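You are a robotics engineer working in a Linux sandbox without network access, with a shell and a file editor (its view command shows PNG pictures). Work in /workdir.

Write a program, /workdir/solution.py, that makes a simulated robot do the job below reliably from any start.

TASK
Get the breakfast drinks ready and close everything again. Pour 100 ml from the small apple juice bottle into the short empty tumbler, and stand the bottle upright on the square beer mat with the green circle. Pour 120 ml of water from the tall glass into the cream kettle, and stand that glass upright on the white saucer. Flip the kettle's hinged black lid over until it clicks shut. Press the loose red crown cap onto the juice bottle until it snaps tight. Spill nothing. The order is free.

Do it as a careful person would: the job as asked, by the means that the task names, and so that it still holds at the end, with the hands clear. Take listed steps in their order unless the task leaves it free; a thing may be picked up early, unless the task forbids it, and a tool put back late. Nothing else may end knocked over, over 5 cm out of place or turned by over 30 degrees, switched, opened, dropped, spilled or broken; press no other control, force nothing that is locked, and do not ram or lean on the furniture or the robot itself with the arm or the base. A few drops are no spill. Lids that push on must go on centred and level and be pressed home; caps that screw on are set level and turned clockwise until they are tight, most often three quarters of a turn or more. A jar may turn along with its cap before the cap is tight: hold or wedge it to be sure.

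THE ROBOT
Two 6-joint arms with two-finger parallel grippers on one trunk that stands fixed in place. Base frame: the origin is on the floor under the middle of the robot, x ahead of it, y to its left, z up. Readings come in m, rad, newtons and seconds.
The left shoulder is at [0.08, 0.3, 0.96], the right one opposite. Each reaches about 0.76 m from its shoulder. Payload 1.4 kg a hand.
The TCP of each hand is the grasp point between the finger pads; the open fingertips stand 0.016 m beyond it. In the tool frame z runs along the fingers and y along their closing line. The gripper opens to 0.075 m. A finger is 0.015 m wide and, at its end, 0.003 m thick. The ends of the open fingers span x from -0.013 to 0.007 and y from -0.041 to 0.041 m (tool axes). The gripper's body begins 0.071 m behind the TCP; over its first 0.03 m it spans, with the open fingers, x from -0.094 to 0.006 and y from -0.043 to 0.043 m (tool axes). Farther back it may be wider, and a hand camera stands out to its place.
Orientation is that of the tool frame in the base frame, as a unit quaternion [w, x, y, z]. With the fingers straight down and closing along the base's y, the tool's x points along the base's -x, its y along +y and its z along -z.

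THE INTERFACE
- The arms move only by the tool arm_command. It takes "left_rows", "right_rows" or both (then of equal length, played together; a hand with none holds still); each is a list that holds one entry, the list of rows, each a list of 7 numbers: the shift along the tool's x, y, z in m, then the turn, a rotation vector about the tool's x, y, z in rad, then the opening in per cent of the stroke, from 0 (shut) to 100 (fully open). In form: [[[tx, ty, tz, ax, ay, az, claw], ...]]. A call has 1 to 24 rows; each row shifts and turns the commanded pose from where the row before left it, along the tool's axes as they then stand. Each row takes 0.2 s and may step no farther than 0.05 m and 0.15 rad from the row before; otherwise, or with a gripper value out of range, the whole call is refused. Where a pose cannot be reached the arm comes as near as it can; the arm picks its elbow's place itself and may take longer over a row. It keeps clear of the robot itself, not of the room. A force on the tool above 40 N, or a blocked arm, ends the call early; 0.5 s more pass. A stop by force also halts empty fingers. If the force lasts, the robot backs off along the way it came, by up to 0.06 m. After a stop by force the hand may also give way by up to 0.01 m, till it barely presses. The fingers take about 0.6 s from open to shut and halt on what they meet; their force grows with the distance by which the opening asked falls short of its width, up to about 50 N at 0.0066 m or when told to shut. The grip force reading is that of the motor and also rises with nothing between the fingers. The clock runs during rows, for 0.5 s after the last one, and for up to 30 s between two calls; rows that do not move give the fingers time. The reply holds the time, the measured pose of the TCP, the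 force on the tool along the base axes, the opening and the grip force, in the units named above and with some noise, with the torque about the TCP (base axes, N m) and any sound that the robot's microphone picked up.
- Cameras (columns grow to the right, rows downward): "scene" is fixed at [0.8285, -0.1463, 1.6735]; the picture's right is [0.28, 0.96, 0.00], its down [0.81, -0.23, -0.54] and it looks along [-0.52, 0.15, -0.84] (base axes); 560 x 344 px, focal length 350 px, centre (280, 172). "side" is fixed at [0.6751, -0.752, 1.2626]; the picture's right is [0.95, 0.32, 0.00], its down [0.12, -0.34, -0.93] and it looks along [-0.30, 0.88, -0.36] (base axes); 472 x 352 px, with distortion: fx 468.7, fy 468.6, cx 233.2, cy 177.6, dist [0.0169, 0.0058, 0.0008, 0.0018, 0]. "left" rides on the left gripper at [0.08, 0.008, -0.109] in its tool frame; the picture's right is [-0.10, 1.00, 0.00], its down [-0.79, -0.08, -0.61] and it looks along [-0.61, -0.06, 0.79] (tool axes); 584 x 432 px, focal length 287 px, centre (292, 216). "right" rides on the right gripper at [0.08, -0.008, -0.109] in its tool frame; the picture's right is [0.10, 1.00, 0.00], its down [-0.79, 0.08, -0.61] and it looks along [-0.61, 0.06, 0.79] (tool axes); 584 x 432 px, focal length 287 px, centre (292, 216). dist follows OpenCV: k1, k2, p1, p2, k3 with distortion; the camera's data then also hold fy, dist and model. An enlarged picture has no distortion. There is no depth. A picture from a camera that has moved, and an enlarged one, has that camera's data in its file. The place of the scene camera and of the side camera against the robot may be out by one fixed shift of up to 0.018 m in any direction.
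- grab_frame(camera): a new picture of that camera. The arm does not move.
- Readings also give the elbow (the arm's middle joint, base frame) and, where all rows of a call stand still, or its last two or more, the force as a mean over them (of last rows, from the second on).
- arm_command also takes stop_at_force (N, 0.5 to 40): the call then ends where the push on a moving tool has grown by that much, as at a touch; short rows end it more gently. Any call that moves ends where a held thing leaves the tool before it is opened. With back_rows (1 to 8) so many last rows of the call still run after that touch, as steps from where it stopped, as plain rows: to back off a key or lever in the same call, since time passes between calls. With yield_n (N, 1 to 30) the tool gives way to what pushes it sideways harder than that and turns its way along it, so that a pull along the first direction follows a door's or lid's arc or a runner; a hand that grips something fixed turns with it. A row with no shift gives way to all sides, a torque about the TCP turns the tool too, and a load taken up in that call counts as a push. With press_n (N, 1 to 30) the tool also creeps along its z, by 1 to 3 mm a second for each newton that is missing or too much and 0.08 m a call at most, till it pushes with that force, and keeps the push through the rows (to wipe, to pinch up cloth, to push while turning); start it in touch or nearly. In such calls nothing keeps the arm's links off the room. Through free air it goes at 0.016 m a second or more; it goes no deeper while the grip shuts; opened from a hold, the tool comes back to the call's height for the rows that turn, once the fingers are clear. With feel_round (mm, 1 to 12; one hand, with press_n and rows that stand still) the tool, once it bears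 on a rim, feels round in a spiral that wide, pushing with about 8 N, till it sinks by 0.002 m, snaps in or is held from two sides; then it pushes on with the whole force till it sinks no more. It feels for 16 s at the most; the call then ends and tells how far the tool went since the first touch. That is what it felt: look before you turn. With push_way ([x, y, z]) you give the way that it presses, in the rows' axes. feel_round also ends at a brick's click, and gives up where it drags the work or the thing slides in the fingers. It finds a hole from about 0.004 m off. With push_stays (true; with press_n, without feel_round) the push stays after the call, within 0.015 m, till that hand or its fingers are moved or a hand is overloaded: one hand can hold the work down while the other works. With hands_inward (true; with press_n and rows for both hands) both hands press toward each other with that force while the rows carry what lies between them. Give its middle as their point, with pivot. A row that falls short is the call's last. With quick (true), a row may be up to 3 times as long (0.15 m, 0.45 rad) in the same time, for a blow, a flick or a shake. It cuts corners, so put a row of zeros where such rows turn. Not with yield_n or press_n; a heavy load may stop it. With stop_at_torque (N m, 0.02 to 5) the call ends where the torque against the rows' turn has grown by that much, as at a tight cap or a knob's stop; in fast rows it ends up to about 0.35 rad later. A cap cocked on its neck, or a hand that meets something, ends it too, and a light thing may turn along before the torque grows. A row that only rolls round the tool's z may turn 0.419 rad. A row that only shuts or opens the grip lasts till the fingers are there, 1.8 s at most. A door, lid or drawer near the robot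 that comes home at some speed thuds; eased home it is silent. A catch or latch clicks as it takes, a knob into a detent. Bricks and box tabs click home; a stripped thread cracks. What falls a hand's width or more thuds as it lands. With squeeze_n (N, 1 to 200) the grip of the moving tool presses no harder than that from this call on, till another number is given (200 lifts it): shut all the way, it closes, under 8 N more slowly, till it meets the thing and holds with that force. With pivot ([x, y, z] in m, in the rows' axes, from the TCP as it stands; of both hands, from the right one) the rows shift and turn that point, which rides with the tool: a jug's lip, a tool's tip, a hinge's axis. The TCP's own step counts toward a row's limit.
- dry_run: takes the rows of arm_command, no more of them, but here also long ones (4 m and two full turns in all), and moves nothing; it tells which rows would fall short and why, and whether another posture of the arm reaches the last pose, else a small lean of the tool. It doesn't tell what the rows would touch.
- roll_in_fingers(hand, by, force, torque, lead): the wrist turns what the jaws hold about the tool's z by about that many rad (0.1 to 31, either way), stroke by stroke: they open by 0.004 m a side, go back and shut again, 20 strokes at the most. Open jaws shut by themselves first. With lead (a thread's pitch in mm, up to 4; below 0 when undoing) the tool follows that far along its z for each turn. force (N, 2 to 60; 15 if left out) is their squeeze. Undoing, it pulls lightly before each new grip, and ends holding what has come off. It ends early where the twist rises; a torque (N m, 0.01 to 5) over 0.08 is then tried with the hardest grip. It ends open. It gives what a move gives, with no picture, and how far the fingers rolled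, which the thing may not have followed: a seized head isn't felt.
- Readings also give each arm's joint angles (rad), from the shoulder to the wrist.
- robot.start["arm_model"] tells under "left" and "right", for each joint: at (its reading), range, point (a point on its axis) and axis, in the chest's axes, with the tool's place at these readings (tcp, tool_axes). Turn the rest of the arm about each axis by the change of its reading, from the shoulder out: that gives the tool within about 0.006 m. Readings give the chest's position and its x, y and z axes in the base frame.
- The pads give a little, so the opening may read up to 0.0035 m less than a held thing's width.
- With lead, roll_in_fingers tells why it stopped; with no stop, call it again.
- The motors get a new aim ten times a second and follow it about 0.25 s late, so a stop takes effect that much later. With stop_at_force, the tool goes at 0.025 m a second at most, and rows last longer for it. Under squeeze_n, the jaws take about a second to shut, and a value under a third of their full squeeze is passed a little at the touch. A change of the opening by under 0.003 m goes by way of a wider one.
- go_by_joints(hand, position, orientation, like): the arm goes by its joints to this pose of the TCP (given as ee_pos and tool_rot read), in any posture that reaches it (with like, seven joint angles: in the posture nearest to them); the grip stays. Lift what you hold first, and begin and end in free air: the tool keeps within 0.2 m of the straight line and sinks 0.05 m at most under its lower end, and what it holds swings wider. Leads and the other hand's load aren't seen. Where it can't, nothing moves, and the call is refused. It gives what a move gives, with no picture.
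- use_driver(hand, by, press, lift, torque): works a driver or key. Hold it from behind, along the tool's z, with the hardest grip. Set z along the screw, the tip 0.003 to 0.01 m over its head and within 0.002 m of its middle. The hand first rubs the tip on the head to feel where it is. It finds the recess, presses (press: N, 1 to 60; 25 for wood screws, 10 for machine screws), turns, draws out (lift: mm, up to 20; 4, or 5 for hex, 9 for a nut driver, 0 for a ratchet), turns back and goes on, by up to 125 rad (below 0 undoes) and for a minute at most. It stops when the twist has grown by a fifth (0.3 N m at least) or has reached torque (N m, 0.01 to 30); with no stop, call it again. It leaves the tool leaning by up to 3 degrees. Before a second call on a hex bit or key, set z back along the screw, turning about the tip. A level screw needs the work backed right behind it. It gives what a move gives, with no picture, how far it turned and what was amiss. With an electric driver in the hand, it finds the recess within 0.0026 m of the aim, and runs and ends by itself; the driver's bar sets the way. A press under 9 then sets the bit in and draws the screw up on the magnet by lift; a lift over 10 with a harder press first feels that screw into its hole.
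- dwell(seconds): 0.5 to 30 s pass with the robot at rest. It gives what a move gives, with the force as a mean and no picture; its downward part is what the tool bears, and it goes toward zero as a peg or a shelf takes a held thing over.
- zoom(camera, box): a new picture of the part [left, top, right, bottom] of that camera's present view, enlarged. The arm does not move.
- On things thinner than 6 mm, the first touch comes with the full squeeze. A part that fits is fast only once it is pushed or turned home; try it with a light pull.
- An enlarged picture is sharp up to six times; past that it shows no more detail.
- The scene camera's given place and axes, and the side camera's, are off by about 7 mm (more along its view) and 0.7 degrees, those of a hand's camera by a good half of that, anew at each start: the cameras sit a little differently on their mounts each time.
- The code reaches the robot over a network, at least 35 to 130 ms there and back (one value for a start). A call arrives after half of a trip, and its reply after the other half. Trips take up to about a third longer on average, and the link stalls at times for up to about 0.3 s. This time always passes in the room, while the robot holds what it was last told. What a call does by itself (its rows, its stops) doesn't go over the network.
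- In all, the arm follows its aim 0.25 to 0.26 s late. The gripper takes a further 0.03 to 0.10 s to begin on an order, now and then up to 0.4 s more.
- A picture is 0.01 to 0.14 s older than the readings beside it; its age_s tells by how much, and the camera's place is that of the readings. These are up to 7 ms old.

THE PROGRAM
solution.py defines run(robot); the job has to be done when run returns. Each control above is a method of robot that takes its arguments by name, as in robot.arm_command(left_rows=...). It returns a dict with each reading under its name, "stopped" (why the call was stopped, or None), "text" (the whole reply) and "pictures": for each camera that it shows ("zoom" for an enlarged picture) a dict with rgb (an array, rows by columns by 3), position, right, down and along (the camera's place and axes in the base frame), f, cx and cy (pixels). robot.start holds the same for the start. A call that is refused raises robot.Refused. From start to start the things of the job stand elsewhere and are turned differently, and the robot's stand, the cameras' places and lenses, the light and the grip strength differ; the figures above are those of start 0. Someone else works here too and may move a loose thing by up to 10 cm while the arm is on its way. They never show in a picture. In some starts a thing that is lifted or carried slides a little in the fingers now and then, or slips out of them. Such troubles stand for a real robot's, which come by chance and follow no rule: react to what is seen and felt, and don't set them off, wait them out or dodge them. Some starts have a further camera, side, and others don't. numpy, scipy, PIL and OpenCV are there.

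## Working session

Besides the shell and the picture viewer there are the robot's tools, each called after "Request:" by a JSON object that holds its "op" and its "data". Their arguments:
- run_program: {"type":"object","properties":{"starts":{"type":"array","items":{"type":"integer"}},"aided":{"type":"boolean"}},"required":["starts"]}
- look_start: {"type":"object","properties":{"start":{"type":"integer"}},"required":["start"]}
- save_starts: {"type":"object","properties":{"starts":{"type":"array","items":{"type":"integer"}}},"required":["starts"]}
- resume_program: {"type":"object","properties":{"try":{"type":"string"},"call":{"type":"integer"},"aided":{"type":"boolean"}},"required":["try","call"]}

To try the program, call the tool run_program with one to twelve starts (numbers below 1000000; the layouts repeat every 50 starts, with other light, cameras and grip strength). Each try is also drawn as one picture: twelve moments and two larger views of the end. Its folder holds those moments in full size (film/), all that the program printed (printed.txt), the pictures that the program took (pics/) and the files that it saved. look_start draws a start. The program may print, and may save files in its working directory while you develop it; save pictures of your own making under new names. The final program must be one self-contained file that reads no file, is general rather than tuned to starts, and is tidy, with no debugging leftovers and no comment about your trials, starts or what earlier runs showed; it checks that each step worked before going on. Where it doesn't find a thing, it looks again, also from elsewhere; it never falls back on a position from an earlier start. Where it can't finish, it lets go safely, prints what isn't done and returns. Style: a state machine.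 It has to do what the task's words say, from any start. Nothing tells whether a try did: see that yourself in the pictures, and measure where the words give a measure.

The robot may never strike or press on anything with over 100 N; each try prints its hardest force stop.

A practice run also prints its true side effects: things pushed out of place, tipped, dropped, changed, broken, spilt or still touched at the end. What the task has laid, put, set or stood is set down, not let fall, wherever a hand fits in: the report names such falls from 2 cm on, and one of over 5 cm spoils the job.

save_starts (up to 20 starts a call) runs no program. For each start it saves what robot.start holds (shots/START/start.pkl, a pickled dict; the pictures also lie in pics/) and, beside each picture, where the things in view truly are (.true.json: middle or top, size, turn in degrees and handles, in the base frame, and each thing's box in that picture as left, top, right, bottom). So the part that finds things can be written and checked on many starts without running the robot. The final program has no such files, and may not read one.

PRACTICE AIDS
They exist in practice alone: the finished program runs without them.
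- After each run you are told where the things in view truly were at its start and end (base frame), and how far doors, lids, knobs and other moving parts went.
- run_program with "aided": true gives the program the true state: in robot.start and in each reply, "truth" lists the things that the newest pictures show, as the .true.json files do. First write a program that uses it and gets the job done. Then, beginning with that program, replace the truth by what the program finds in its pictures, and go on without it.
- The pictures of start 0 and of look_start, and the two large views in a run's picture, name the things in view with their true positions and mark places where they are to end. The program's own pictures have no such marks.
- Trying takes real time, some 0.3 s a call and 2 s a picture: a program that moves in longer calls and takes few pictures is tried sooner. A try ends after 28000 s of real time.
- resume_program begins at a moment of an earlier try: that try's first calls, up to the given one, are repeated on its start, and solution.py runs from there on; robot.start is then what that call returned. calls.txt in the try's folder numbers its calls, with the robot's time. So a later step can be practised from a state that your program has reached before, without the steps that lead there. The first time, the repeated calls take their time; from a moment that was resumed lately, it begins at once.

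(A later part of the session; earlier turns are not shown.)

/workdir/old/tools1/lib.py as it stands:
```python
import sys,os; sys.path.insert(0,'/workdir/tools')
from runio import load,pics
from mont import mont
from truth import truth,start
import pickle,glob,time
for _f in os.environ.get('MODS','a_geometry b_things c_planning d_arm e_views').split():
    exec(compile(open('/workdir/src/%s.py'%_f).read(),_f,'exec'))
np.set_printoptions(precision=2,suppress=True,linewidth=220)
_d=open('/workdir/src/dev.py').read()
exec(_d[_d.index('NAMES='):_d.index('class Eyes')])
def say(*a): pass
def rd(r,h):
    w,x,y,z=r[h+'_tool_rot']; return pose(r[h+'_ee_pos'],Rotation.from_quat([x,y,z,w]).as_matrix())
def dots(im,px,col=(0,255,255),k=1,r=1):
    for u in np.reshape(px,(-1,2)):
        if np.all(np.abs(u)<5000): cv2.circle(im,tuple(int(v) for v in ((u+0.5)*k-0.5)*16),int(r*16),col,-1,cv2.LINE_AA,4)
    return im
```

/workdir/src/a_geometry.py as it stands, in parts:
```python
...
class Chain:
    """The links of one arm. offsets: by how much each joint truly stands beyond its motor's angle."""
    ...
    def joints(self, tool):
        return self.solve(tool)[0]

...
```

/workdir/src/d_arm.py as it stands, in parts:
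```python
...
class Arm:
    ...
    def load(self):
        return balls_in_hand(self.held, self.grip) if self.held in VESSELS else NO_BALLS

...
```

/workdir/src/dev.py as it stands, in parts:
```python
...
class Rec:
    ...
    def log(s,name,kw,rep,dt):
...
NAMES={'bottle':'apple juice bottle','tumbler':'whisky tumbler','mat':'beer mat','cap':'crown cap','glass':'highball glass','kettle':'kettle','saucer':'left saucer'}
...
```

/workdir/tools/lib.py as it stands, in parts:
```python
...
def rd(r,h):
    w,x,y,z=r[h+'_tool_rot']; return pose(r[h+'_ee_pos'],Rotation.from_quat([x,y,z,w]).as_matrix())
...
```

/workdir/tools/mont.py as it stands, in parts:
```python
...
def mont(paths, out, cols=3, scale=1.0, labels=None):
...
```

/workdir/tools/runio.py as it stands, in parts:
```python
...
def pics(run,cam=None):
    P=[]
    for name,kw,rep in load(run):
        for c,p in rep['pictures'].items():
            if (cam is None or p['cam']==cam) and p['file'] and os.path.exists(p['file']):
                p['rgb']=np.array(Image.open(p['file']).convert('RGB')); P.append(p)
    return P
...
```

```bash
cd /workdir; grep -v MOVED runs/016_start10/out.txt | grep -v "\['stops so far: [0-9]*'\]"| cut -c1-220 | grep -v "locate.*\['scene'\] .*q 0.[6-9]" | tail -n +8
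```

```text
[36]       level bottle ['scene'] 0.1170 215.9 ml q 0.61 seen 1.00 rival 0.68
[37]       level glass ['scene'] 0.0983 194.5 ml q 0.70 seen 1.00 rival 0.43
[37]    order bottle [24.9, 28.7]
[37]    order glass [28.7, 25.1]
[37] STATE clear_hands survey t 52.1
[37] STATE choose survey t 52.1
[37] STATE take_vessel glass t 52.1
[39]       locate kettle ['scene'] reach 0.035 moved [2.6, -2.0, 0.0] q 0.54 seen 1.00 err [2.6, 0.2, 0.1]
[42]    plan glass right [28.7] [4.9, 0.0, 109.1] pitch 10
[46]       locate glass ['scene', 'right'] reach 0.035 moved [-0.6, 0.6, 0.0] q 0.49 seen 1.62 err [-0.7, 2.3]
[53]       locate glass ['scene', 'right'] reach 0.035 moved [0.6, 0.0, 0.0] q 0.51 seen 1.42 err [0.5, 1.7]
[54]    grasp glass width 0.0589 tool err [0.8, -0.1, 0.3]
[56] STATE carry_to_receiver glass t 97.7
[58]       grip glass slide 3.1 [2.0, 0.0, -2.0] q 0.47 seen 1.19 model err [-0.3, 3.9, 1.1, 'tilt 0.3/2'] fit err [-0.3, 3.7, -0.9, 'tilt 1.7/2']
[59]       locate kettle ['scene'] reach 0.035 moved [2.6, -2.0, 0.0] q 0.55 seen 1.00 err [2.6, 0.2, 0.1]
[61]    pour plan [28.0] way/turn [-48.  82.] [51.9, 21.0, -2.9]
[62] STATE pour_pulse glass t 102.2
[64]       grip glass slide 5.1 [-0.0, 2.0, -2.0] q 0.49 seen 1.50 model err [0.7, 3.2, 1.3, 'tilt 0.7/2'] fit err [-2.2, 3.7, -0.8, 'tilt 2.3/2']
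[65]       locate kettle ['scene'] reach 0.035 moved [3.2, -3.2, 0.0] q 0.53 seen 1.00 err [3.2, -1.0, 0.6]
[69]    ready: tool err [0.3, 0.3, 2.4] true err [4.0, -1.2, 0.4, 'tilt 53.5/53']
[69]    PULSE glass peak 78.83 error 0.00 expect 110.0 from 194.5
[73]       level glass ['scene'] 0.0515 85.3 ml q 0.67 seen 0.88 rival 0.37
[73]    POURED glass 109.2 (expected 110.0) error now -0.10
[73] STATE pour_pulse glass t 117.9
[75]       grip glass slide 3.0 [2.0, -2.0, 0.0] q 0.49 seen 1.50 model err [0.7, 2.8, 2.4, 'tilt 0.1/2'] fit err [1.6, 1.0, 2.4, 'tilt 1.7/2']
[76]       locate kettle ['scene'] reach 0.035 moved [3.2, -3.2, 0.0] q 0.52 seen 1.00 err [3.2, -1.0, 1.1]
[80]    ready: tool err [0.0, 0.6, 2.8] true err [7.7, -1.9, 2.9, 'tilt 53.8/53']
[80]    PULSE glass peak 78.79 error -0.10 expect 10.8 from 85.3
[84]       level glass ['scene'] 0.0225 19.9 ml q 0.00 seen 0.00 rival 0.00
[84] STATE carry_to_stand glass t 133.5
[85]       locate kettle ['scene'] reach 0.035 moved [3.2, -3.2, 0.0] q 0.53 seen 1.00 err [3.2, -1.0, 1.1]
[87]    stand plan [30.2]
[90]       level glass ['scene'] 0.0225 19.9 ml q 0.00 seen 0.00 rival 0.00
[90]    lookout glass left merit -0.13 [ 0.4081 -0.0657  0.9644]
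[92]       level glass ['scene', 'left'] 0.0225 19.9 ml q 0.00 seen 0.00 rival 0.00
[93]    lookout glass left merit -0.39 [0.2491 0.1273 1.1724]
[95]       level glass ['scene', 'left', 'left'] 0.0225 19.9 ml q 0.00 seen 0.00 rival 0.00
[96] TROUBLE the level is not to be seen
[96] STATE recover glass t 155.2
[96]    stand plan [32.5]
[102]    down: tool err [2.3, 3.5, 9.3] true err [0.1, 9.4, 6.2, 'tilt 2.5/9']
[104] STATE clear_hands glass t 165.9
[106] STATE choose glass t 172.9
[106] STATE take_vessel glass t 172.9
[108]       locate kettle ['scene'] reach 0.035 moved [2.6, -2.0, 0.0] q 0.54 seen 1.00 err [2.6, 0.2, 0.1]
[111]    plan glass right [28.8] [4.9, 0.0, 109.1] pitch 10
[115]       locate glass ['scene', 'right'] reach 0.035 moved [0.6, 1.4, 0.0] q 0.51 seen 1.62 err [0.6, 1.4]
[120]       locate glass ['scene', 'right'] reach 0.035 moved [0.0, 3.2, 0.0] q 0.53 seen 1.44 err [-0.0, 3.2]
[121]    grasp glass width 0.0587 tool err [0.3, 0.8, 0.7]
[123] STATE carry_to_receiver glass t 192.3
[125]       grip glass slide 2.0 [2.0, 0.0, -0.0] q 0.50 seen 1.21 model err [-0.1, -0.7, 0.0, 'tilt 0.4/0'] fit err [0.1, 1.3, 0.0, 'tilt 0.4/0']
[126]       locate kettle ['scene'] reach 0.035 moved [2.6, -2.0, 0.0] q 0.54 seen 1.00 err [2.6, 0.2, 0.1]
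[128]    pour plan [28.0] way/turn [-52.  80.] [50.5, 21.0, -2.4]
[129] STATE pour_pulse glass t 197.1
[131]       grip glass slide 4.9 [4.0, -2.0, 2.0] q 0.52 seen 1.45 model err [-2.8, 0.7, 0.7, 'tilt 0.7/1'] fit err [1.6, -0.0, 2.7, 'tilt 0.7/1']
[132]       locate kettle ['scene'] reach 0.035 moved [3.2, -3.2, 0.0] q 0.53 seen 1.00 err [3.2, -1.0, 1.1]
[136]    ready: tool err [0.8, 0.3, 2.6] true err [-0.1, -3.4, 0.3, 'tilt 53.8/54']
[136]    PULSE glass peak 78.79 error -0.10 expect 10.8 from 85.3
[140]       level glass ['scene'] 0.0460 72.8 ml q 0.67 seen 0.97 rival 0.53
[140]    POURED glass 121.7 (expected 119.9) error now 0.19
[140] STATE carry_to_stand glass t 212.5
[141]       locate kettle ['scene'] reach 0.035 moved [3.2, -3.2, 0.0] q 0.52 seen 1.00 err [3.2, -1.0, 1.1]
[143]    stand plan [29.8]
[146]       grip glass slide 5.5 [5.0, 2.0, 1.0] q 0.51 seen 1.43 model err [-0.5, -2.4, -0.9, 'tilt 0.2/0'] fit err [0.3, 2.9, 0.2, 'tilt 0.2/0']
[152]    down: tool err [-0.7, 0.9, -0.6] true err [-0.2, -1.8, -1.6, 'tilt 0.6/1']
[154] STATE check_stand glass t 225.1
[156]    standing off by [0.3, 1.3, 6.0] true [-0.9, -3.8]
[156] STATE clear_hands glass t 227.7
[157] STATE choose glass t 231.7
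[157] STATE shut_lid lid t 231.7
[158]       locate kettle ['scene'] reach 0.035 moved [2.6, -2.0, 0.0] q 0.55 seen 1.00 err [2.6, 0.2, 0.1]
[161]    lid plan right [29.4, 32.1]
[165]    REPLY arm_command None ['heard: click']
[167] STATE clear_hands lid t 244.1
[168] STATE choose lid t 248.1
[168] STATE take_vessel bottle t 248.1
[173]    plan bottle right [25.1] [4.7, 0.0, 80.2] pitch 21
[176]       locate bottle ['scene', 'right'] reach 0.035 moved [-1.4, 2.6, 0.0] q 0.63 seen 1.78 err [-1.6, 2.3]
[181]       locate bottle ['scene', 'right'] reach 0.035 moved [0.6, 0.8, 0.0] q 0.55 seen 1.23 err [0.4, 0.5]
[182]    grasp bottle width 0.0521 tool err [0.9, 0.8, 0.9]
[184] STATE carry_to_receiver bottle t 265.8
[186]       grip bottle slide 3.6 [2.0, 0.0, 3.0] q 0.51 seen 1.29 model err [-0.6, -1.4, 0.7, 'tilt 0.7/1'] fit err [0.9, -0.1, 3.7, 'tilt 0.7/1']
[189]    pour plan [25.4] way/turn [-31.  66.] [52.4, 13.1, -7.3]
[190] STATE pour_pulse bottle t 270.4
[192]       grip bottle slide 5.2 [4.0, 0.0, -2.9] q 0.50 seen 1.14 model err [-0.9, 0.6, 4.7, 'tilt 0.7/3'] fit err [-0.9, 0.6, 1.7, 'tilt 3.2/3']
[198]    ready: tool err [-0.0, 0.9, 2.7] true err [3.6, -0.8, 3.1, 'tilt 69.3/67']
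[198]    PULSE bottle peak 87.31 error 0.00 expect 75.0 from 215.9
[202]       level tumbler ['scene'] 0.0305 54.3 ml q 0.56 seen 1.00 rival 0.60
[202]    POURED bottle 54.3 (expected 75.0) error now -1.86
[202] STATE pour_pulse bottle t 287.7
[204]       grip bottle slide 14.0 [11.2, 2.0, -8.2] q 0.39 seen 1.14 model err [-1.0, 2.2, 6.6, 'tilt 0.4/6'] fit err [-1.7, 4.7, -2.1, 'tilt 5.7/6']
[210]    ready: tool err [-1.0, -0.4, -1.9] true err [4.8, -0.0, 3.7, 'tilt 69.1/66']
[210]    PULSE bottle peak 90.50 error -1.86 expect 45.7 from 161.6
[214]       level tumbler ['scene'] 0.0400 88.9 ml q 0.56 seen 1.00 rival 0.54
[214]    POURED bottle 88.9 (expected 100.0) error now -2.92
[214] STATE pour_pulse bottle t 305.4
[216]       grip bottle slide 14.0 [11.2, 2.0, -8.2] q 0.40 seen 1.14 model err [-1.1, 2.1, 7.6, 'tilt 0.5/6'] fit err [-1.8, 4.7, -1.1, 'tilt 5.7/6']
[221]    ready: tool err [0.7, 0.9, 1.9] true err [5.4, -0.8, 4.4, 'tilt 69.1/66']
[221]    PULSE bottle peak 90.41 error -2.92 expect 11.1 from 127.1
[225]       level tumbler ['scene'] 0.0428 99.0 ml q 0.61 seen 1.00 rival 0.58
[225]    POURED bottle 99.0 (expected 100.0) error now -3.06
[225] STATE carry_to_stand bottle t 322.3
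[228]    stand plan [24.1]
[231]       grip bottle slide 12.9 [6.6, -0.0, -2.7] q 0.48 seen 1.10 model err [1.5, 1.8, 6.8, 'tilt 1.0/5'] fit err [0.3, -0.9, 3.7, 'tilt 4.7/5']
[232] STATE carry_to_stand bottle t 324.9
[235]    stand plan [11.9]
[238]       grip bottle slide 2.0 [2.0, 0.0, 0.0] q 0.45 seen 1.07 model err [-0.1, -0.9, 2.7, 'tilt 0.9/1'] fit err [0.7, 0.9, 2.7, 'tilt 0.9/1']
[244]    down: tool err [0.1, 0.8, 4.1] true err [0.0, -0.2, 3.0, 'tilt 0.5/1']
[246] STATE check_stand bottle t 335.0
[249]       locate bottle ['scene', 'right'] reach 0.035 moved [-2.4, 2.4, -0.0] q 0.40 seen 1.80 err [-2.7, 2.7]
[249]    standing off by [0.7, 1.3, 2.0] true [-1.0, -0.9]
[249] STATE clear_hands bottle t 337.6
[250] STATE choose bottle t 342.7
[250] STATE take_cap cap t 342.7
[255]    cap plan left [15.5, -468.6]
[258]       locate cap ['scene', 'left'] reach 0.035 moved [0.0, -1.2, 0.0] q 0.78 seen 2.00 err [-0.7, -0.1]
[262]       locate cap ['scene', 'left'] reach 0.035 moved [0.0, -2.0, 0.0] q 0.73 seen 1.29 err [-0.7, -0.9]
[263]    grasp cap width 0.0284 tool err [-1.2, 0.8, 0.7]
[264]       cap in hand [1.4, -1.2, 0.0] q 0.79 grip [-5.9, -1.2, 15.2] err [-0.3, -0.7, -0.0, 'tilt 0.0/0']
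[265] STATE aim_cap cap t 354.3
[268]       locate bottle ['scene', 'left'] reach 0.035 moved [1.2, 1.4, -0.0] q 0.63 seen 1.98 err [0.9, 1.7]
[269]       cap in hand [0.0, 0.6, -0.0] q 0.88 grip [-5.9, -0.6, 15.2] err [1.1, 3.9, -1.7, 'tilt 0.1/0']
[270]       lower 0.032 model [-0.4, 1.0, 1.0] true cap-mouth ([-2.0, -3.0, 35.0], 0, 0)
[271]       mouth [1.6, 2.6, -0.0] q 0.75 seen 0.62 err [1.3, 2.9] cap err [1.3, 4.3, -2.0, 'tilt 0.2/0']
[272]       lower 0.022 model [-0.8, 0.7, -2.4] true cap-mouth ([0.0, 0.0, 21.0], 0, 0)
[273]       mouth [0.0, -0.2, 0.0] q 0.76 seen 0.51 err [1.3, 2.7] cap err [0.5, 3.6, -1.4, 'tilt 0.5/0']
[274]       lower 0.014 model [-0.9, -0.3, -1.7] true cap-mouth ([0.0, 0.0, 14.0], 0, 0)
[275]       lower 0.009 model [-1.0, 0.9, -1.7] true cap-mouth ([0.0, 0.0, 9.0], 1, 0)
[276]       lower 0.005 model [-1.1, -0.1, -2.0] true cap-mouth ([-1.0, 0.0, 5.0], 1, 0)
[277]       lower 0.003 model [-1.1, -0.1, -0.1] true cap-mouth ([-1.0, 0.0, 5.0], 1, 0)
[277] STATE press_cap cap t 366.4
[279]       press 1 model [0.2, -0.2, 0.1] true cap-mouth ([-1.0, -1.0, -0.0], 0, 1)
[280]       press 2 model [0.6, -0.5, 0.1] true cap-mouth ([-1.0, 0.0, -0.0], 0, 1)
[281]       press 4 model [-0.1, -0.0, 0.2] true cap-mouth ([-1.0, 0.0, -1.0], 0, 1)
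[282]       press 6 model [-0.1, 0.4, 0.6] true cap-mouth ([-1.0, -1.0, -1.0], 0, 0)
[283]       press 8 model [0.0, 0.0, 0.8] true cap-mouth ([-1.0, -1.0, -1.0], 0, 0)
[284]       press 10 model [-0.3, -0.0, 0.8] true cap-mouth ([-1.0, -1.0, -1.0], 0, 0)
[285]       press 12 model [-0.6, -0.2, 0.8] true cap-mouth ([-2.0, -1.0, -0.0], 0, 0)
[286]       press 14 model [-0.4, 0.2, 1.1] true cap-mouth ([-1.0, -1.0, -0.0], 0, 0)
[287]       press 16 model [-0.4, -0.7, 1.1] true cap-mouth ([-2.0, -1.0, -0.0], 0, 0)
[289] STATE aim_cap cap t 386.0
[292]       locate bottle ['scene', 'left'] reach 0.035 moved [-0.6, -1.4, 0.0] q 0.66 seen 1.98 err [-0.3, 1.3]
[293]       cap in hand [0.0, -0.2, -0.6] q 0.86 grip [-5.9, -0.8, 15.8] err [0.9, 3.7, -1.8, 'tilt 0.4/1']
[294]       lower 0.032 model [-1.3, -0.2, 1.2] true cap-mouth ([-2.0, -1.0, 35.0], 1, 0)
[295]       mouth [0.2, -0.6, 0.0] q 0.75 seen 0.67 err [0.5, 2.1] cap err [1.0, 3.6, -1.8, 'tilt 0.3/1']
[296]       lower 0.022 model [-1.7, -0.6, -0.8] true cap-mouth ([-2.0, -1.0, 23.0], 1, 0)
[297]       mouth [-0.2, -0.8, 0.0] q 0.79 seen 0.51 err [0.3, 1.3] cap err [0.8, 2.5, -1.8, 'tilt 0.5/1']
[298]       lower 0.014 model [-0.5, -0.1, -1.7] true cap-mouth ([-1.0, -1.0, 14.0], 1, 0)
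[299]       lower 0.009 model [-0.4, 0.4, -1.0] true cap-mouth ([-1.0, -1.0, 10.0], 1, 0)
[300]       lower 0.005 model [-0.8, -0.2, -2.2] true cap-mouth ([-1.0, -1.0, 5.0], 1, 0)
[301]       lower 0.003 model [-0.7, 0.6, -0.4] true cap-mouth ([-1.0, -1.0, 4.0], 1, 0)
[301] STATE press_cap cap t 394.6
[303]       press 1 model [0.1, -0.2, 0.0] true cap-mouth ([0.0, -1.0, -0.0], 1, 0)
[304]       press 2 model [0.1, -0.1, 0.1] true cap-mouth ([0.0, -1.0, -0.0], 1, 0)
[305]       press 4 model [0.2, -0.0, 0.3] true cap-mouth ([0.0, -1.0, -0.0], 1, 0)
[306]    REPLY arm_command None ['heard: snap']
[306]       press 6 model [1.3, 0.7, -3.9] true cap-mouth ([1.0, -1.0, -4.0], 1, 0)
[309]    capped ([0.0, 0.0, -4.0], 0, 0)
[309] STATE clear_hands cap t 405.4
[311] STATE choose cap t 409.6
[311] STATE finish cap t 409.6
```

```bash
cd /workdir; cat > tools/calls.py <<'E'
exec(open('/workdir/tools/lib.py').read())
run,a,b,h,thing=sys.argv[1],int(sys.argv[2]),int(sys.argv[3]),sys.argv[4],sys.argv[5]
L=load(run)
np.set_printoptions(precision=4)
for i in range(a,b+1):
    n,kw,r=L[i][:3]
    if h+'_ee_pos' not in r: print(i,n,kw); continue
    t={x['name']:x for x in r.get('truth') or []}
    o=t.get(NAMES[thing])
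    print(i,n[:6],r.get('time'),r[h+'_ee_pos'],np.degrees(Chain(h).joints(rd(r,h))).round(1),'w',r[h+'_width'],r[h+'_finger_force'],r[h+'_contact_force'],o and (o['centre'],o.get('tilt')),(r.get('stopped') or '')[:50])
    if len(sys.argv)>6: print('    ',{k:(np.round(v,4).tolist()) for k,v in kw.items() if k!='hand'})
E
python3 tools/calls.py 016_start1 145 162 right bottle; python3 tools/calls.py 016_start1 149 153 right bottle v;  python3 tools/calls.py 016_start8 56 68 left bottle; python3 tools/calls.py 016_start10 180 215 right bottle
```

```text
145 arm_co 203.2 [0.4283, 0.2037, 0.8592] [ 53.6  48.7  98.2 -42.4   1.5  -3. ] w 0.0748 0.1 [-3.2, -4.1, 1.3] ([0.444, 0.188, 0.841], 0) 
146 go_by_ 204.0 [0.4275, 0.2043, 0.8549] [ 53.8  49.2  98.  -42.3   1.4  -3.2] w 0.0748 0.0 [-1.7, -3.5, 2.6] ([0.444, 0.188, 0.841], 0) 
147 zoom {'camera': 'scene', 'box': [270, 110, 327, 167]}
148 zoom {'camera': 'right', 'box': [50, 9, 529, 432]}
149 arm_co 205.9 [0.4277, 0.2041, 0.8548] [ 53.8  49.2  97.9 -42.2   1.4  -3.4] w 0.0548 50.2 [-2.7, -3.8, 3.5] ([0.444, 0.188, 0.841], 0) 
150 arm_co 208.4 [0.4275, 0.204, 0.8557] [ 53.8  49.   98.  -42.1   1.4  -3.4] w 0.0548 49.9 [-1.0, -0.2, 0.1] ([0.442, 0.189, 0.841], 0) stopped in row 7 (right hand): the arm was blocked
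151 go_by_ 209.2 [0.4283, 0.2055, 0.86] [ 53.8  48.8  97.8 -42.2   1.5  -3.7] w 0.0548 49.7 [-0.1, -1.2, -6.3] ([0.442, 0.19, 0.842], 0) 
152 arm_co 211.7 [0.4362, 0.2152, 0.9653] [ 53.6  39.3  95.4 -38.7   1.8  -3.7] w 0.022 50.4 [0.6, 1.3, 0.3] ([0.442, 0.19, 0.841], 0) 
153 go_by_ 212.5 [0.4374, 0.214, 0.9647] [ 53.4  39.4  95.5 -38.8   2.   -3.7] w 0.022 50.0 [-1.7, -1.9, -0.1] ([0.443, 0.19, 0.841], 0) 
154 arm_co 215.1 [0.3833, 0.1405, 0.9899] [ 53.4  18.2 115.1 -30.3   2.   -3.9] w 0.0214 49.9 [2.4, 5.1, -5.2] ([0.38, 0.111, 0.869], 3) 
155 arm_co 220.4 [0.201, -0.4485, 1.0425] [-47.8 -26.3 111.2  69.8   3.4  -7.1] w 0.0207 49.5 [0.1, 1.0, -6.7] ([0.182, -0.408, 0.96], 11) 
156 zoom {'camera': 'scene', 'box': [268, 112, 308, 152]}
157 zoom {'camera': 'scene', 'box': [278, 151, 390, 263]}
158 zoom {'camera': 'scene', 'box': [311, 129, 352, 170]}
159 zoom {'camera': 'scene', 'box': [234, 200, 293, 258]}
160 zoom {'camera': 'scene', 'box': [205, 170, 322, 287]}
161 arm_co 222.5 [0.2017, -0.4476, 1.0433] [-47.6 -26.5 111.1  69.9   3.7  -7.7] w 0.0002 38.1 [0.1, -1.7, 1.0] ([-9.934, 400.81, -59.966], 69) stopped in row 2 (right hand): the held thing left
162 go_by_ 223.3 [0.2024, -0.4468, 1.0438] [-47.6 -26.5 111.   70.    4.3  -8.1] w 0.0002 38.9 [0.6, -0.7, 0.6] ([-9.934, 400.81, -59.966], 69) 
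149 arm_co 205.9 [0.4277, 0.2041, 0.8548] [ 53.8  49.2  97.9 -42.2   1.4  -3.4] w 0.0548 50.2 [-2.7, -3.8, 3.5] ([0.444, 0.188, 0.841], 0) 
     {'right_rows': [[[0.0, 0.0, 0.0, -0.0, -0.0, -0.0, 0.0], [0.0, 0.0, 0.0, -0.0, -0.0, -0.0, 0.0], [0.0, 0.0, 0.0, -0.0, -0.0, -0.0, 0.0], [0.0, 0.0, 0.0, -0.0, -0.0, -0.0, 0.0]]]}
150 arm_co 208.4 [0.4275, 0.204, 0.8557] [ 53.8  49.   98.  -42.1   1.4  -3.4] w 0.0548 49.9 [-1.0, -0.2, 0.1] ([0.442, 0.189, 0.841], 0) stopped in row 7 (right hand): the arm was blocked
     {'right_rows': [[[-0.0141, -0.0011, -0.0016, 0.0, -0.026, -0.0015, 0.0], [-0.0091, -0.0006, 0.0004, 0.0013, -0.0218, -0.0007, 0.0], [-0.0121, -0.0008, 0.0009, 0.0018, -0.031, -0.001, 0.0], [-0.0122, -0.0008, 0.001, 0.0018, -0.0311, -0.001, 0.0], [-0.0123, -0.0008, 0.0011, 0.0018, -0.0313, -0.001, 0.0], [-0.0081, -0.0005, 0.0008, 0.0012, -0.0208, -0.0007, 0.0], [-0.0041, -0.0003, 0.0005, 0.0006, -0.0104, -0.0003, 0.0]]]}
151 go_by_ 209.2 [0.4283, 0.2055, 0.86] [ 53.8  48.8  97.8 -42.2   1.5  -3.7] w 0.0548 49.7 [-0.1, -1.2, -6.3] ([0.442, 0.19, 0.842], 0) 
     {'position': [0.4364, 0.2203, 0.9209], 'orientation': [0.6053, -0.3643, 0.6423, 0.2974], 'like': [0.939, 0.855, 0.0, 1.71, -0.733, 1.546, -0.059]}
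152 arm_co 211.7 [0.4362, 0.2152, 0.9653] [ 53.6  39.3  95.4 -38.7   1.8  -3.7] w 0.022 50.4 [0.6, 1.3, 0.3] ([0.442, 0.19, 0.841], 0) 
     {'right_rows': [[[-0.0037, -0.0002, -0.0005, 0.0, -0.0001, -0.0, 0.0], [-0.0074, -0.0004, -0.0011, 0.0, -0.0002, -0.0, 0.0], [-0.0112, -0.0006, -0.0016, 0.0, -0.0003, -0.0, 0.0], [-0.0112, -0.0006, -0.0017, 0.0, -0.0003, -0.0, 0.0], [-0.0112, -0.0006, -0.0017, 0.0, -0.0003, -0.0, 0.0], [-0.0074, -0.0004, -0.0011, 0.0, -0.0002, -0.0, 0.0], [-0.0037, -0.0002, -0.0006, 0.0, -0.0001, -0.0, 0.0]]]}
153 go_by_ 212.5 [0.4374, 0.214, 0.9647] [ 53.4  39.4  95.5 -38.8   2.   -3.7] w 0.022 50.0 [-1.7, -1.9, -0.1] ([0.443, 0.19, 0.841], 0) 
     {'position': [0.4379, 0.2153, 0.9737], 'orientation': [0.6071, -0.3652, 0.6411, 0.295], 'like': [0.935, 0.686, 0.0, 1.665, -0.675, 1.539, -0.065]}
56 zoom {'camera': 'scene', 'box': [355, 153, 441, 238]}
57 zoom {'camera': 'left', 'box': [57, 0, 533, 432]}
58 arm_co 104.2 [0.6647, 0.1266, 0.8523] [-15.7  50.1  95.7 -39.9  -0.2  -3.3] w 0.0542 55.8 [-0.4, 0.2, -0.2] ([0.673, 0.133, 0.841], 0) 
59 arm_co 106.2 [0.6647, 0.127, 0.8565] [-15.7  49.7  96.2 -40.8  -0.2  -3.4] w 0.0542 55.8 [3.7, -0.7, -6.7] ([0.672, 0.133, 0.841], 0) 
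60 arm_co 108.7 [0.6501, 0.1305, 0.8766] [-15.7  43.3  96.1 -28.1  -0.1  -3.5] w 0.0542 55.7 [1.1, -0.2, -1.8] ([0.657, 0.137, 0.865], 6) stopped in row 7 (left hand): the arm was blocked;
61 go_by_ 109.5 [0.6605, 0.1268, 0.8989] [-15.8  42.9  95.  -30.7  -0.4  -3.3] w 0.0542 55.8 [-4.5, 1.3, -6.4] ([0.668, 0.133, 0.883], 2) 
62 zoom {'camera': 'scene', 'box': [355, 138, 442, 226]}
63 grab_frame {'camera': 'left'}
64 zoom {'camera': 'scene', 'box': [241, 145, 409, 313]}
65 zoom {'camera': 'scene', 'box': [240, 153, 315, 228]}
66 zoom {'camera': 'scene', 'box': [372, 147, 428, 202]}
67 arm_co 115.2 [0.6741, 0.465, 1.0065] [ 26.2  54.4  43.4  24.5 -54.5  29.5] w 0.0542 56.3 [-16.2, -9.1, -9.3] ([0.682, 0.461, 0.996], 0) 
68 zoom {'camera': 'scene', 'box': [419, 49, 497, 128]}
180 zoom {'camera': 'scene', 'box': [302, 148, 388, 234]}
181 zoom {'camera': 'right', 'box': [65, 10, 510, 432]}
182 arm_co 261.8 [0.4991, 0.101, 0.8357] [ 42.3  46.5 104.7 -42.   -0.9   5.3] w 0.0521 53.8 [-3.1, -2.5, 0.5] ([0.501, 0.098, 0.841], 0) 
183 arm_co 263.8 [0.5005, 0.1007, 0.8409] [ 42.2  45.9 104.7 -41.6  -1.1   5.5] w 0.0523 53.1 [4.5, 3.8, -10.8] ([0.501, 0.098, 0.843], 1) 
184 arm_co 265.8 [0.4987, 0.0998, 0.8935] [ 42.3  37.8 103.7 -32.1  -1.2   5.4] w 0.0523 53.2 [0.7, 0.1, -8.0] ([0.5, 0.097, 0.895], 1) 
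185 zoom {'camera': 'scene', 'box': [302, 132, 392, 222]}
186 grab_frame {'camera': 'right'}
187 zoom {'camera': 'scene', 'box': [216, 157, 395, 336]}
188 zoom {'camera': 'scene', 'box': [360, 158, 418, 216]}
189 zoom {'camera': 'scene', 'box': [191, 173, 272, 254]}
190 arm_co 270.4 [0.3695, 0.3385, 0.9911] [65.9 58.  44.1  6.2 -9.8  8.8] w 0.0515 49.7 [-7.0, -17.9, -7.3] ([0.373, 0.332, 0.988], 3) 
191 zoom {'camera': 'scene', 'box': [341, 44, 422, 125]}
192 grab_frame {'camera': 'right'}
193 zoom {'camera': 'scene', 'box': [360, 158, 418, 216]}
194 arm_co 274.4 [0.4291, 0.3017, 0.927] [52.3 63.9 46.6  5.8 13.2 61. ] w 0.0515 50.1 [0.9, 1.5, -3.8] ([0.436, 0.294, 0.917], 55) 
195 go_by_ 275.2 [0.4321, 0.3007, 0.9182] [51.6 65.4 46.3  4.7 15.3 64.2] w 0.0515 50.9 [3.0, 4.1, -4.2] ([0.439, 0.292, 0.908], 59) 
196 go_by_ 276.0 [0.4341, 0.2982, 0.9007] [50.8 67.5 46.2  3.9 17.4 67.4] w 0.0515 50.1 [-5.9, -7.4, -3.2] ([0.441, 0.29, 0.89], 63) 
197 go_by_ 276.8 [0.4367, 0.2977, 0.889] [50.  69.8 45.   3.  19.7 70.5] w 0.0515 50.0 [-6.7, -8.5, -3.0] ([0.444, 0.289, 0.878], 67) 
198 go_by_ 277.6 [0.4365, 0.2976, 0.8864] [50.  69.9 45.6  2.3 19.8 71.4] w 0.0515 50.4 [3.0, 2.9, -2.1] ([0.444, 0.289, 0.875], 67) 
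199 arm_co 282.6 [0.4315, 0.3002, 0.9144] [52.  65.4 46.1  5.6 13.9 61.3] w 0.0515 50.2 [5.6, 5.8, -6.2] ([0.441, 0.29, 0.903], 56) 
200 arm_co 286.2 [0.3704, 0.3398, 0.9829] [65.8 59.5 42.3  7.5 -9.6  9.3] w 0.0517 50.4 [-5.0, -13.2, -5.9] ([0.374, 0.332, 0.979], 5) 
201 dwell 287.7 [0.3703, 0.3399, 0.9832] [65.8 59.4 42.5  7.3 -9.7  9.2] w 0.0517 49.9 [-3.2, -8.9, -4.7] ([0.374, 0.332, 0.979], 6) 
202 zoom {'camera': 'scene', 'box': [360, 158, 418, 216]}
203 zoom {'camera': 'scene', 'box': [341, 46, 422, 127]}
204 grab_frame {'camera': 'right'}
205 zoom {'camera': 'scene', 'box': [360, 158, 418, 216]}
206 arm_co 292.0 [0.43, 0.3015, 0.9232] [52.2 64.5 46.   6.  13.5 61. ] w 0.0516 51.0 [5.5, 7.0, -1.7] ([0.436, 0.293, 0.913], 55) 
207 go_by_ 292.8 [0.4321, 0.2994, 0.9129] [51.5 65.7 46.5  5.  15.3 64.2] w 0.0516 49.9 [0.1, 0.6, -2.9] ([0.438, 0.291, 0.902], 58) 
208 go_by_ 293.6 [0.434, 0.2971, 0.8932] [50.7 68.1 46.3  3.8 17.6 67.9] w 0.0516 49.9 [-6.7, -5.6, -1.0] ([0.44, 0.289, 0.882], 62) 
209 go_by_ 294.4 [0.4362, 0.2951, 0.8789] [49.9 70.2 45.8  2.9 19.6 71. ] w 0.0516 50.4 [-8.3, -9.2, -2.5] ([0.442, 0.287, 0.868], 66) 
210 go_by_ 295.2 [0.4356, 0.2963, 0.8811] [50.  70.2 45.3  3.3 19.6 71. ] w 0.0516 50.5 [-6.2, -7.1, -2.6] ([0.442, 0.287, 0.87], 66) 
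211 arm_co 300.2 [0.4312, 0.3034, 0.9217] [52.3 65.1 45.8  5.2 13.3 61.4] w 0.0516 50.5 [3.9, 6.2, -4.8] ([0.44, 0.293, 0.911], 55) 
212 arm_co 303.9 [0.3709, 0.3393, 0.9833] [65.7 59.2 42.7  7.2 -9.5  9.2] w 0.0516 50.4 [2.0, 7.6, -2.6] ([0.374, 0.332, 0.979], 5) 
213 dwell 305.4 [0.3701, 0.3398, 0.9828] [65.8 59.3 42.7  7.2 -9.5  9.2] w 0.0516 50.0 [-0.4, -1.5, -3.3] ([0.374, 0.332, 0.979], 6) 
214 zoom {'camera': 'scene', 'box': [360, 158, 418, 216]}
215 zoom {'camera': 'scene', 'box': [341, 46, 422, 127]}
```

```bash
cd /workdir; python3 tools/calls.py 016_start10 52 106 right glass | grep -v -e zoom -e grab; python3 - <<'E'
import pickle,collections
for s in (1,8,10):
    fh=open('/workdir/runs/016_start%d/log.pkl'%s,'rb'); T=collections.Counter(); N=collections.Counter()
    while True:
        try: e=pickle.load(fh)
        except Exception: break
        T[e[0]]+=e[3]; N[e[0]]+=1
    print(s,{k:(N[k],round(T[k])) for k in T})
E
ls -la --time-style=full-iso runs/016_start10 | head; ls runs/016_start10/pics | wc -l
```

```text
54 arm_co 93.8 [0.2822, 0.0159, 0.8641] [ 36.7  26.5 154.5 -77.7  48.1  -6.3] w 0.0589 53.7 [0.9, 0.1, 0.2] ([0.291, 0.014, 0.821], 0) 
55 arm_co 95.7 [0.2807, 0.0148, 0.8679] [ 36.7  25.  155.  -76.6  48.1  -6.6] w 0.0589 54.1 [1.4, 1.7, -9.2] ([0.289, 0.013, 0.823], 0) 
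56 arm_co 97.7 [0.2817, 0.0158, 0.9258] [ 36.7   7.6 153.2 -57.9  48.2  -6.6] w 0.058 51.4 [-0.4, 0.3, -7.6] ([0.291, 0.011, 0.88], 2) 
62 arm_co 102.2 [0.4665, 0.0144, 1.1262] [ 38.8   2.2 106.9 -11.7  -4.8   6. ] w 0.058 51.4 [-4.2, -3.9, -6.8] ([0.468, 0.009, 1.078], 2) 
66 arm_co 105.8 [0.5158, -0.0413, 1.0762] [ 19.2  10.9 108.2 -17.1  23.9  42. ] w 0.058 50.8 [1.1, 2.7, -1.0] ([0.499, -0.024, 1.036], 41) 
67 go_by_ 106.6 [0.5189, -0.0458, 1.0606] [ 17.9  12.6 110.1 -20.4  25.8  45.6] w 0.058 51.2 [1.0, 0.9, -1.0] ([0.501, -0.027, 1.023], 45) 
68 go_by_ 107.3 [0.5226, -0.0487, 1.0461] [ 16.8  14.9 111.5 -24.2  27.9  48.9] w 0.058 50.9 [1.0, 0.1, -0.1] ([0.504, -0.029, 1.01], 49) 
69 go_by_ 108.2 [0.5257, -0.0531, 1.0323] [ 15.5  17.2 112.6 -27.5  30.1  52.4] w 0.058 51.4 [-0.7, 0.3, -1.9] ([0.506, -0.031, 0.998], 53) 
70 arm_co 113.3 [0.5171, -0.0398, 1.0698] [ 19.4  11.6 108.9 -18.5  23.6  42.2] w 0.058 50.2 [5.7, 0.5, -3.9] ([0.502, -0.025, 1.03], 41) 
71 arm_co 116.3 [0.4679, 0.0152, 1.1215] [ 38.9   2.8 106.6 -11.3  -5.2   6. ] w 0.058 51.0 [3.8, 3.2, -2.4] ([0.469, 0.01, 1.073], 2) 
72 dwell 117.9 [0.4678, 0.0153, 1.1214] [ 38.9   2.8 106.6 -11.3  -5.2   6. ] w 0.058 50.7 [3.5, 2.2, -2.2] ([0.469, 0.01, 1.073], 2) 
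77 arm_co 121.6 [0.5152, -0.0398, 1.0756] [ 19.5  10.8 108.4 -17.3  23.5  41.9] w 0.058 50.9 [-1.1, -0.1, -1.2] ([0.499, -0.023, 1.036], 41) 
78 go_by_ 122.4 [0.5195, -0.0455, 1.0598] [ 17.9  12.8 110.  -20.5  25.9  45. ] w 0.058 51.1 [0.2, 0.7, -1.0] ([0.502, -0.027, 1.022], 45) 
79 go_by_ 123.2 [0.5226, -0.0493, 1.0464] [ 16.6  14.9 111.4 -24.2  28.2  48.8] w 0.058 50.4 [1.0, 1.3, -2.8] ([0.504, -0.029, 1.01], 49) 
80 go_by_ 124.0 [0.5253, -0.053, 1.032] [ 15.5  17.3 112.8 -27.7  30.2  52.7] w 0.0579 48.7 [-1.0, -0.8, -0.7] ([0.502, -0.03, 0.996], 53) 
81 arm_co 128.9 [0.5178, -0.0429, 1.0716] [ 19.   11.3 108.8 -18.2  24.   41.8] w 0.057 44.2 [4.2, 0.4, -5.4] ([0.496, -0.028, 1.027], 41) 
82 arm_co 131.9 [0.4675, 0.0157, 1.1234] [ 39.    2.7 106.4 -11.2  -5.4   6. ] w 0.0568 43.5 [3.9, 3.4, -3.3] ([0.464, 0.008, 1.069], 7) 
83 dwell 133.5 [0.4673, 0.016, 1.1233] [ 39.    2.7 106.5 -11.3  -5.3   6. ] w 0.0568 43.9 [3.7, 1.5, -1.7] ([0.464, 0.008, 1.069], 7) 
88 arm_co 137.2 [0.3671, -0.1647, 0.9302] [ -0.8  -2.  159.1 -49.4  60.1 -12.3] w 0.0568 44.3 [-0.4, -0.8, 1.2] ([0.369, -0.172, 0.881], 7) 
89 dwell 138.7 [0.3671, -0.1648, 0.9302] [ -0.8  -2.2 159.1 -49.   60.  -12.4] w 0.0568 43.5 [0.0, 0.6, 0.7] ([0.369, -0.172, 0.881], 7) 
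91 arm_co 143.3 [0.367, -0.1649, 0.93] [ -0.8  -2.1 159.2 -49.3  59.9 -12.3] w 0.0568 44.2 [0.4, 0.3, 0.0] ([0.369, -0.172, 0.881], 7) 
93 arm_co 147.7 [0.3668, -0.1649, 0.9298] [ -0.8  -2.  159.3 -49.5  60.1 -12.2] w 0.0568 43.7 [-1.1, -0.3, 0.2] ([0.369, -0.172, 0.88], 7) 
94 arm_co 151.4 [0.3666, -0.1649, 0.9296] [ -0.8  -2.  159.3 -49.5  60.1 -12.2] w 0.0568 43.8 [-0.4, 0.6, -0.8] ([0.369, -0.172, 0.88], 7) 
96 arm_co 155.2 [0.3665, -0.1649, 0.9294] [ -0.8  -2.1 159.3 -49.2  60.  -12.4] w 0.0568 44.2 [-0.1, -0.2, -0.5] ([0.369, -0.173, 0.88], 7) 
97 arm_co 157.9 [0.2827, 0.0149, 0.9258] [ 36.4   7.8 153.2 -58.5  48.4  -6.1] w 0.0568 44.1 [-1.8, -2.2, -4.3] ([0.292, 0.005, 0.875], 7) 
98 go_by_ 158.7 [0.2822, 0.0158, 0.9055] [ 36.5  13.5 153.9 -64.3  48.5  -6.2] w 0.0568 43.7 [0.9, -0.1, 1.5] ([0.291, 0.006, 0.855], 7) 
99 go_by_ 159.6 [0.2816, 0.0161, 0.8904] [ 36.7  18.2 154.4 -69.6  48.4  -6.1] w 0.0568 43.9 [-0.5, -2.0, 2.5] ([0.291, 0.006, 0.84], 7) 
100 go_by_ 160.4 [0.2819, 0.0165, 0.8748] [ 36.8  23.2 154.5 -74.5  48.2  -6.2] w 0.0568 44.4 [1.3, -0.8, 0.6] ([0.291, 0.007, 0.824], 7) 
101 arm_co 162.0 [0.2835, 0.0182, 0.8737] [ 36.6  26.  154.5 -79.8  48.7  -5.6] w 0.0568 43.6 [-2.5, -2.2, 5.1] ([0.294, 0.01, 0.824], 9) 
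102 arm_co 163.6 [0.2835, 0.0192, 0.8733] [ 36.8  26.7 154.4 -80.8  48.6  -5.4] w 0.0568 43.6 [-2.1, -2.3, 4.6] ([0.294, 0.011, 0.824], 9) 
103 arm_co 165.1 [0.2824, 0.0176, 0.8652] [ 36.8  27.5 154.4 -79.8  48.3  -5.5] w 0.0751 0.1 [-0.2, -1.9, 1.4] ([0.296, 0.023, 0.821], 0) 
104 go_by_ 165.9 [0.2822, 0.0171, 0.8643] [ 36.6  27.5 154.3 -79.3  48.5  -5.5] w 0.0751 0.1 [-0.9, -0.1, -1.7] ([0.296, 0.023, 0.821], 0) 
105 arm_co 168.5 [0.2765, -0.0661, 0.9338] [ 20.2  -5.8 161.3 -46.8  64.  -14. ] w 0.0751 0.2 [0.9, 2.5, -3.3] ([0.296, 0.023, 0.821], 0) 
106 arm_co 172.9 [0.2018, -0.4481, 1.0513] [-48.  -27.6 110.3  69.9   4.1  -7.2] w 0.0751 0.1 [-1.0, 1.9, -4.3] ([0.296, 0.023, 0.821], 0) 
1 {'start': (1, 0), 'arm_command': (63, 360), 'go_by_joints': (27, 42), 'grab_frame': (23, 66), 'zoom': (73, 189), 'dwell': (3, 8)}
8 {'start': (1, 0), 'arm_command': (87, 396), 'go_by_joints': (30, 48), 'grab_frame': (23, 18), 'zoom': (94, 86), 'dwell': (4, 9)}
10 {'start': (1, 0), 'arm_command': (122, 559), 'go_by_joints': (43, 64), 'grab_frame': (23, 19), 'zoom': (115, 117), 'dwell': (8, 19)}
total 2708
drwxr-xr-x  4 agent agent    4096 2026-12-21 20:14:49.680588821 +0000 .
drwxr-xr-x 51 agent agent    4096 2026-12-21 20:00:28.580537634 +0000 ..
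-rw-r--r--  1 agent agent    6457 1970-01-01 00:00:00.000000000 +0000 calls.txt
drwxr-xr-x  2 agent agent    4096 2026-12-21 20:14:49.292588798 +0000 film
-rw-r--r--  1 agent agent 1685759 1970-01-01 00:00:00.000000000 +0000 film.png
-rw-r--r--  1 agent agent  922318 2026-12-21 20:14:23.148730569 +0000 log.pkl
-rw-r--r--  1 agent agent   18542 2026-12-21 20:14:23.152587244 +0000 out.txt
drwxr-xr-x  2 agent agent   12288 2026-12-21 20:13:57.860692815 +0000 pics
-rw-r--r--  1 agent agent     144 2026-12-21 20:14:23.172587245 +0000 printed.txt
284
```

```bash
cd /workdir; cat tools/mont.py; cat > /tmp/a.py <<'E'
exec(open('/workdir/tools/lib.py').read())
P=[p for p in pics('016_start10') if p['i'] in (57,58,63,64,74,75,84,90,185,186,203,204)]
mont([cv2.resize(p['rgb'],(420,int(420*p['rgb'].shape[0]/p['rgb'].shape[1]))) for p in P],'/workdir/view/m.png',4)
E
python3 /tmp/a.py
```

```text
import sys
from PIL import Image, ImageDraw
def mont(paths, out, cols=3, scale=1.0, labels=None):
    ims=[Image.open(p).convert('RGB') if isinstance(p,str) else Image.fromarray(p) for p in paths]
    ims=[i.resize((int(i.width*scale),int(i.height*scale)),Image.LANCZOS) for i in ims]
    w=max(i.width for i in ims);h=max(i.height for i in ims)
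    rows=(len(ims)+cols-1)//cols
    M=Image.new('RGB',(w*cols,h*rows))
    for k,i in enumerate(ims):
        M.paste(i,((k%cols)*w,(k//cols)*h))
        t=labels[k] if labels else (paths[k][-30:] if isinstance(paths[k],str) else str(k))
        d=ImageDraw.Draw(M); d.rectangle([(k%cols)*w,(k//cols)*h,(k%cols)*w+6*len(str(t))+4,(k//cols)*h+12],fill=(0,0,0)); d.text(((k%cols)*w+2,(k//cols)*h),str(t),fill=(255,255,0))
    M.save(out)
if __name__=='__main__':
    mont(sys.argv[4:],sys.argv[1],int(sys.argv[2]),float(sys.argv[3]))
```

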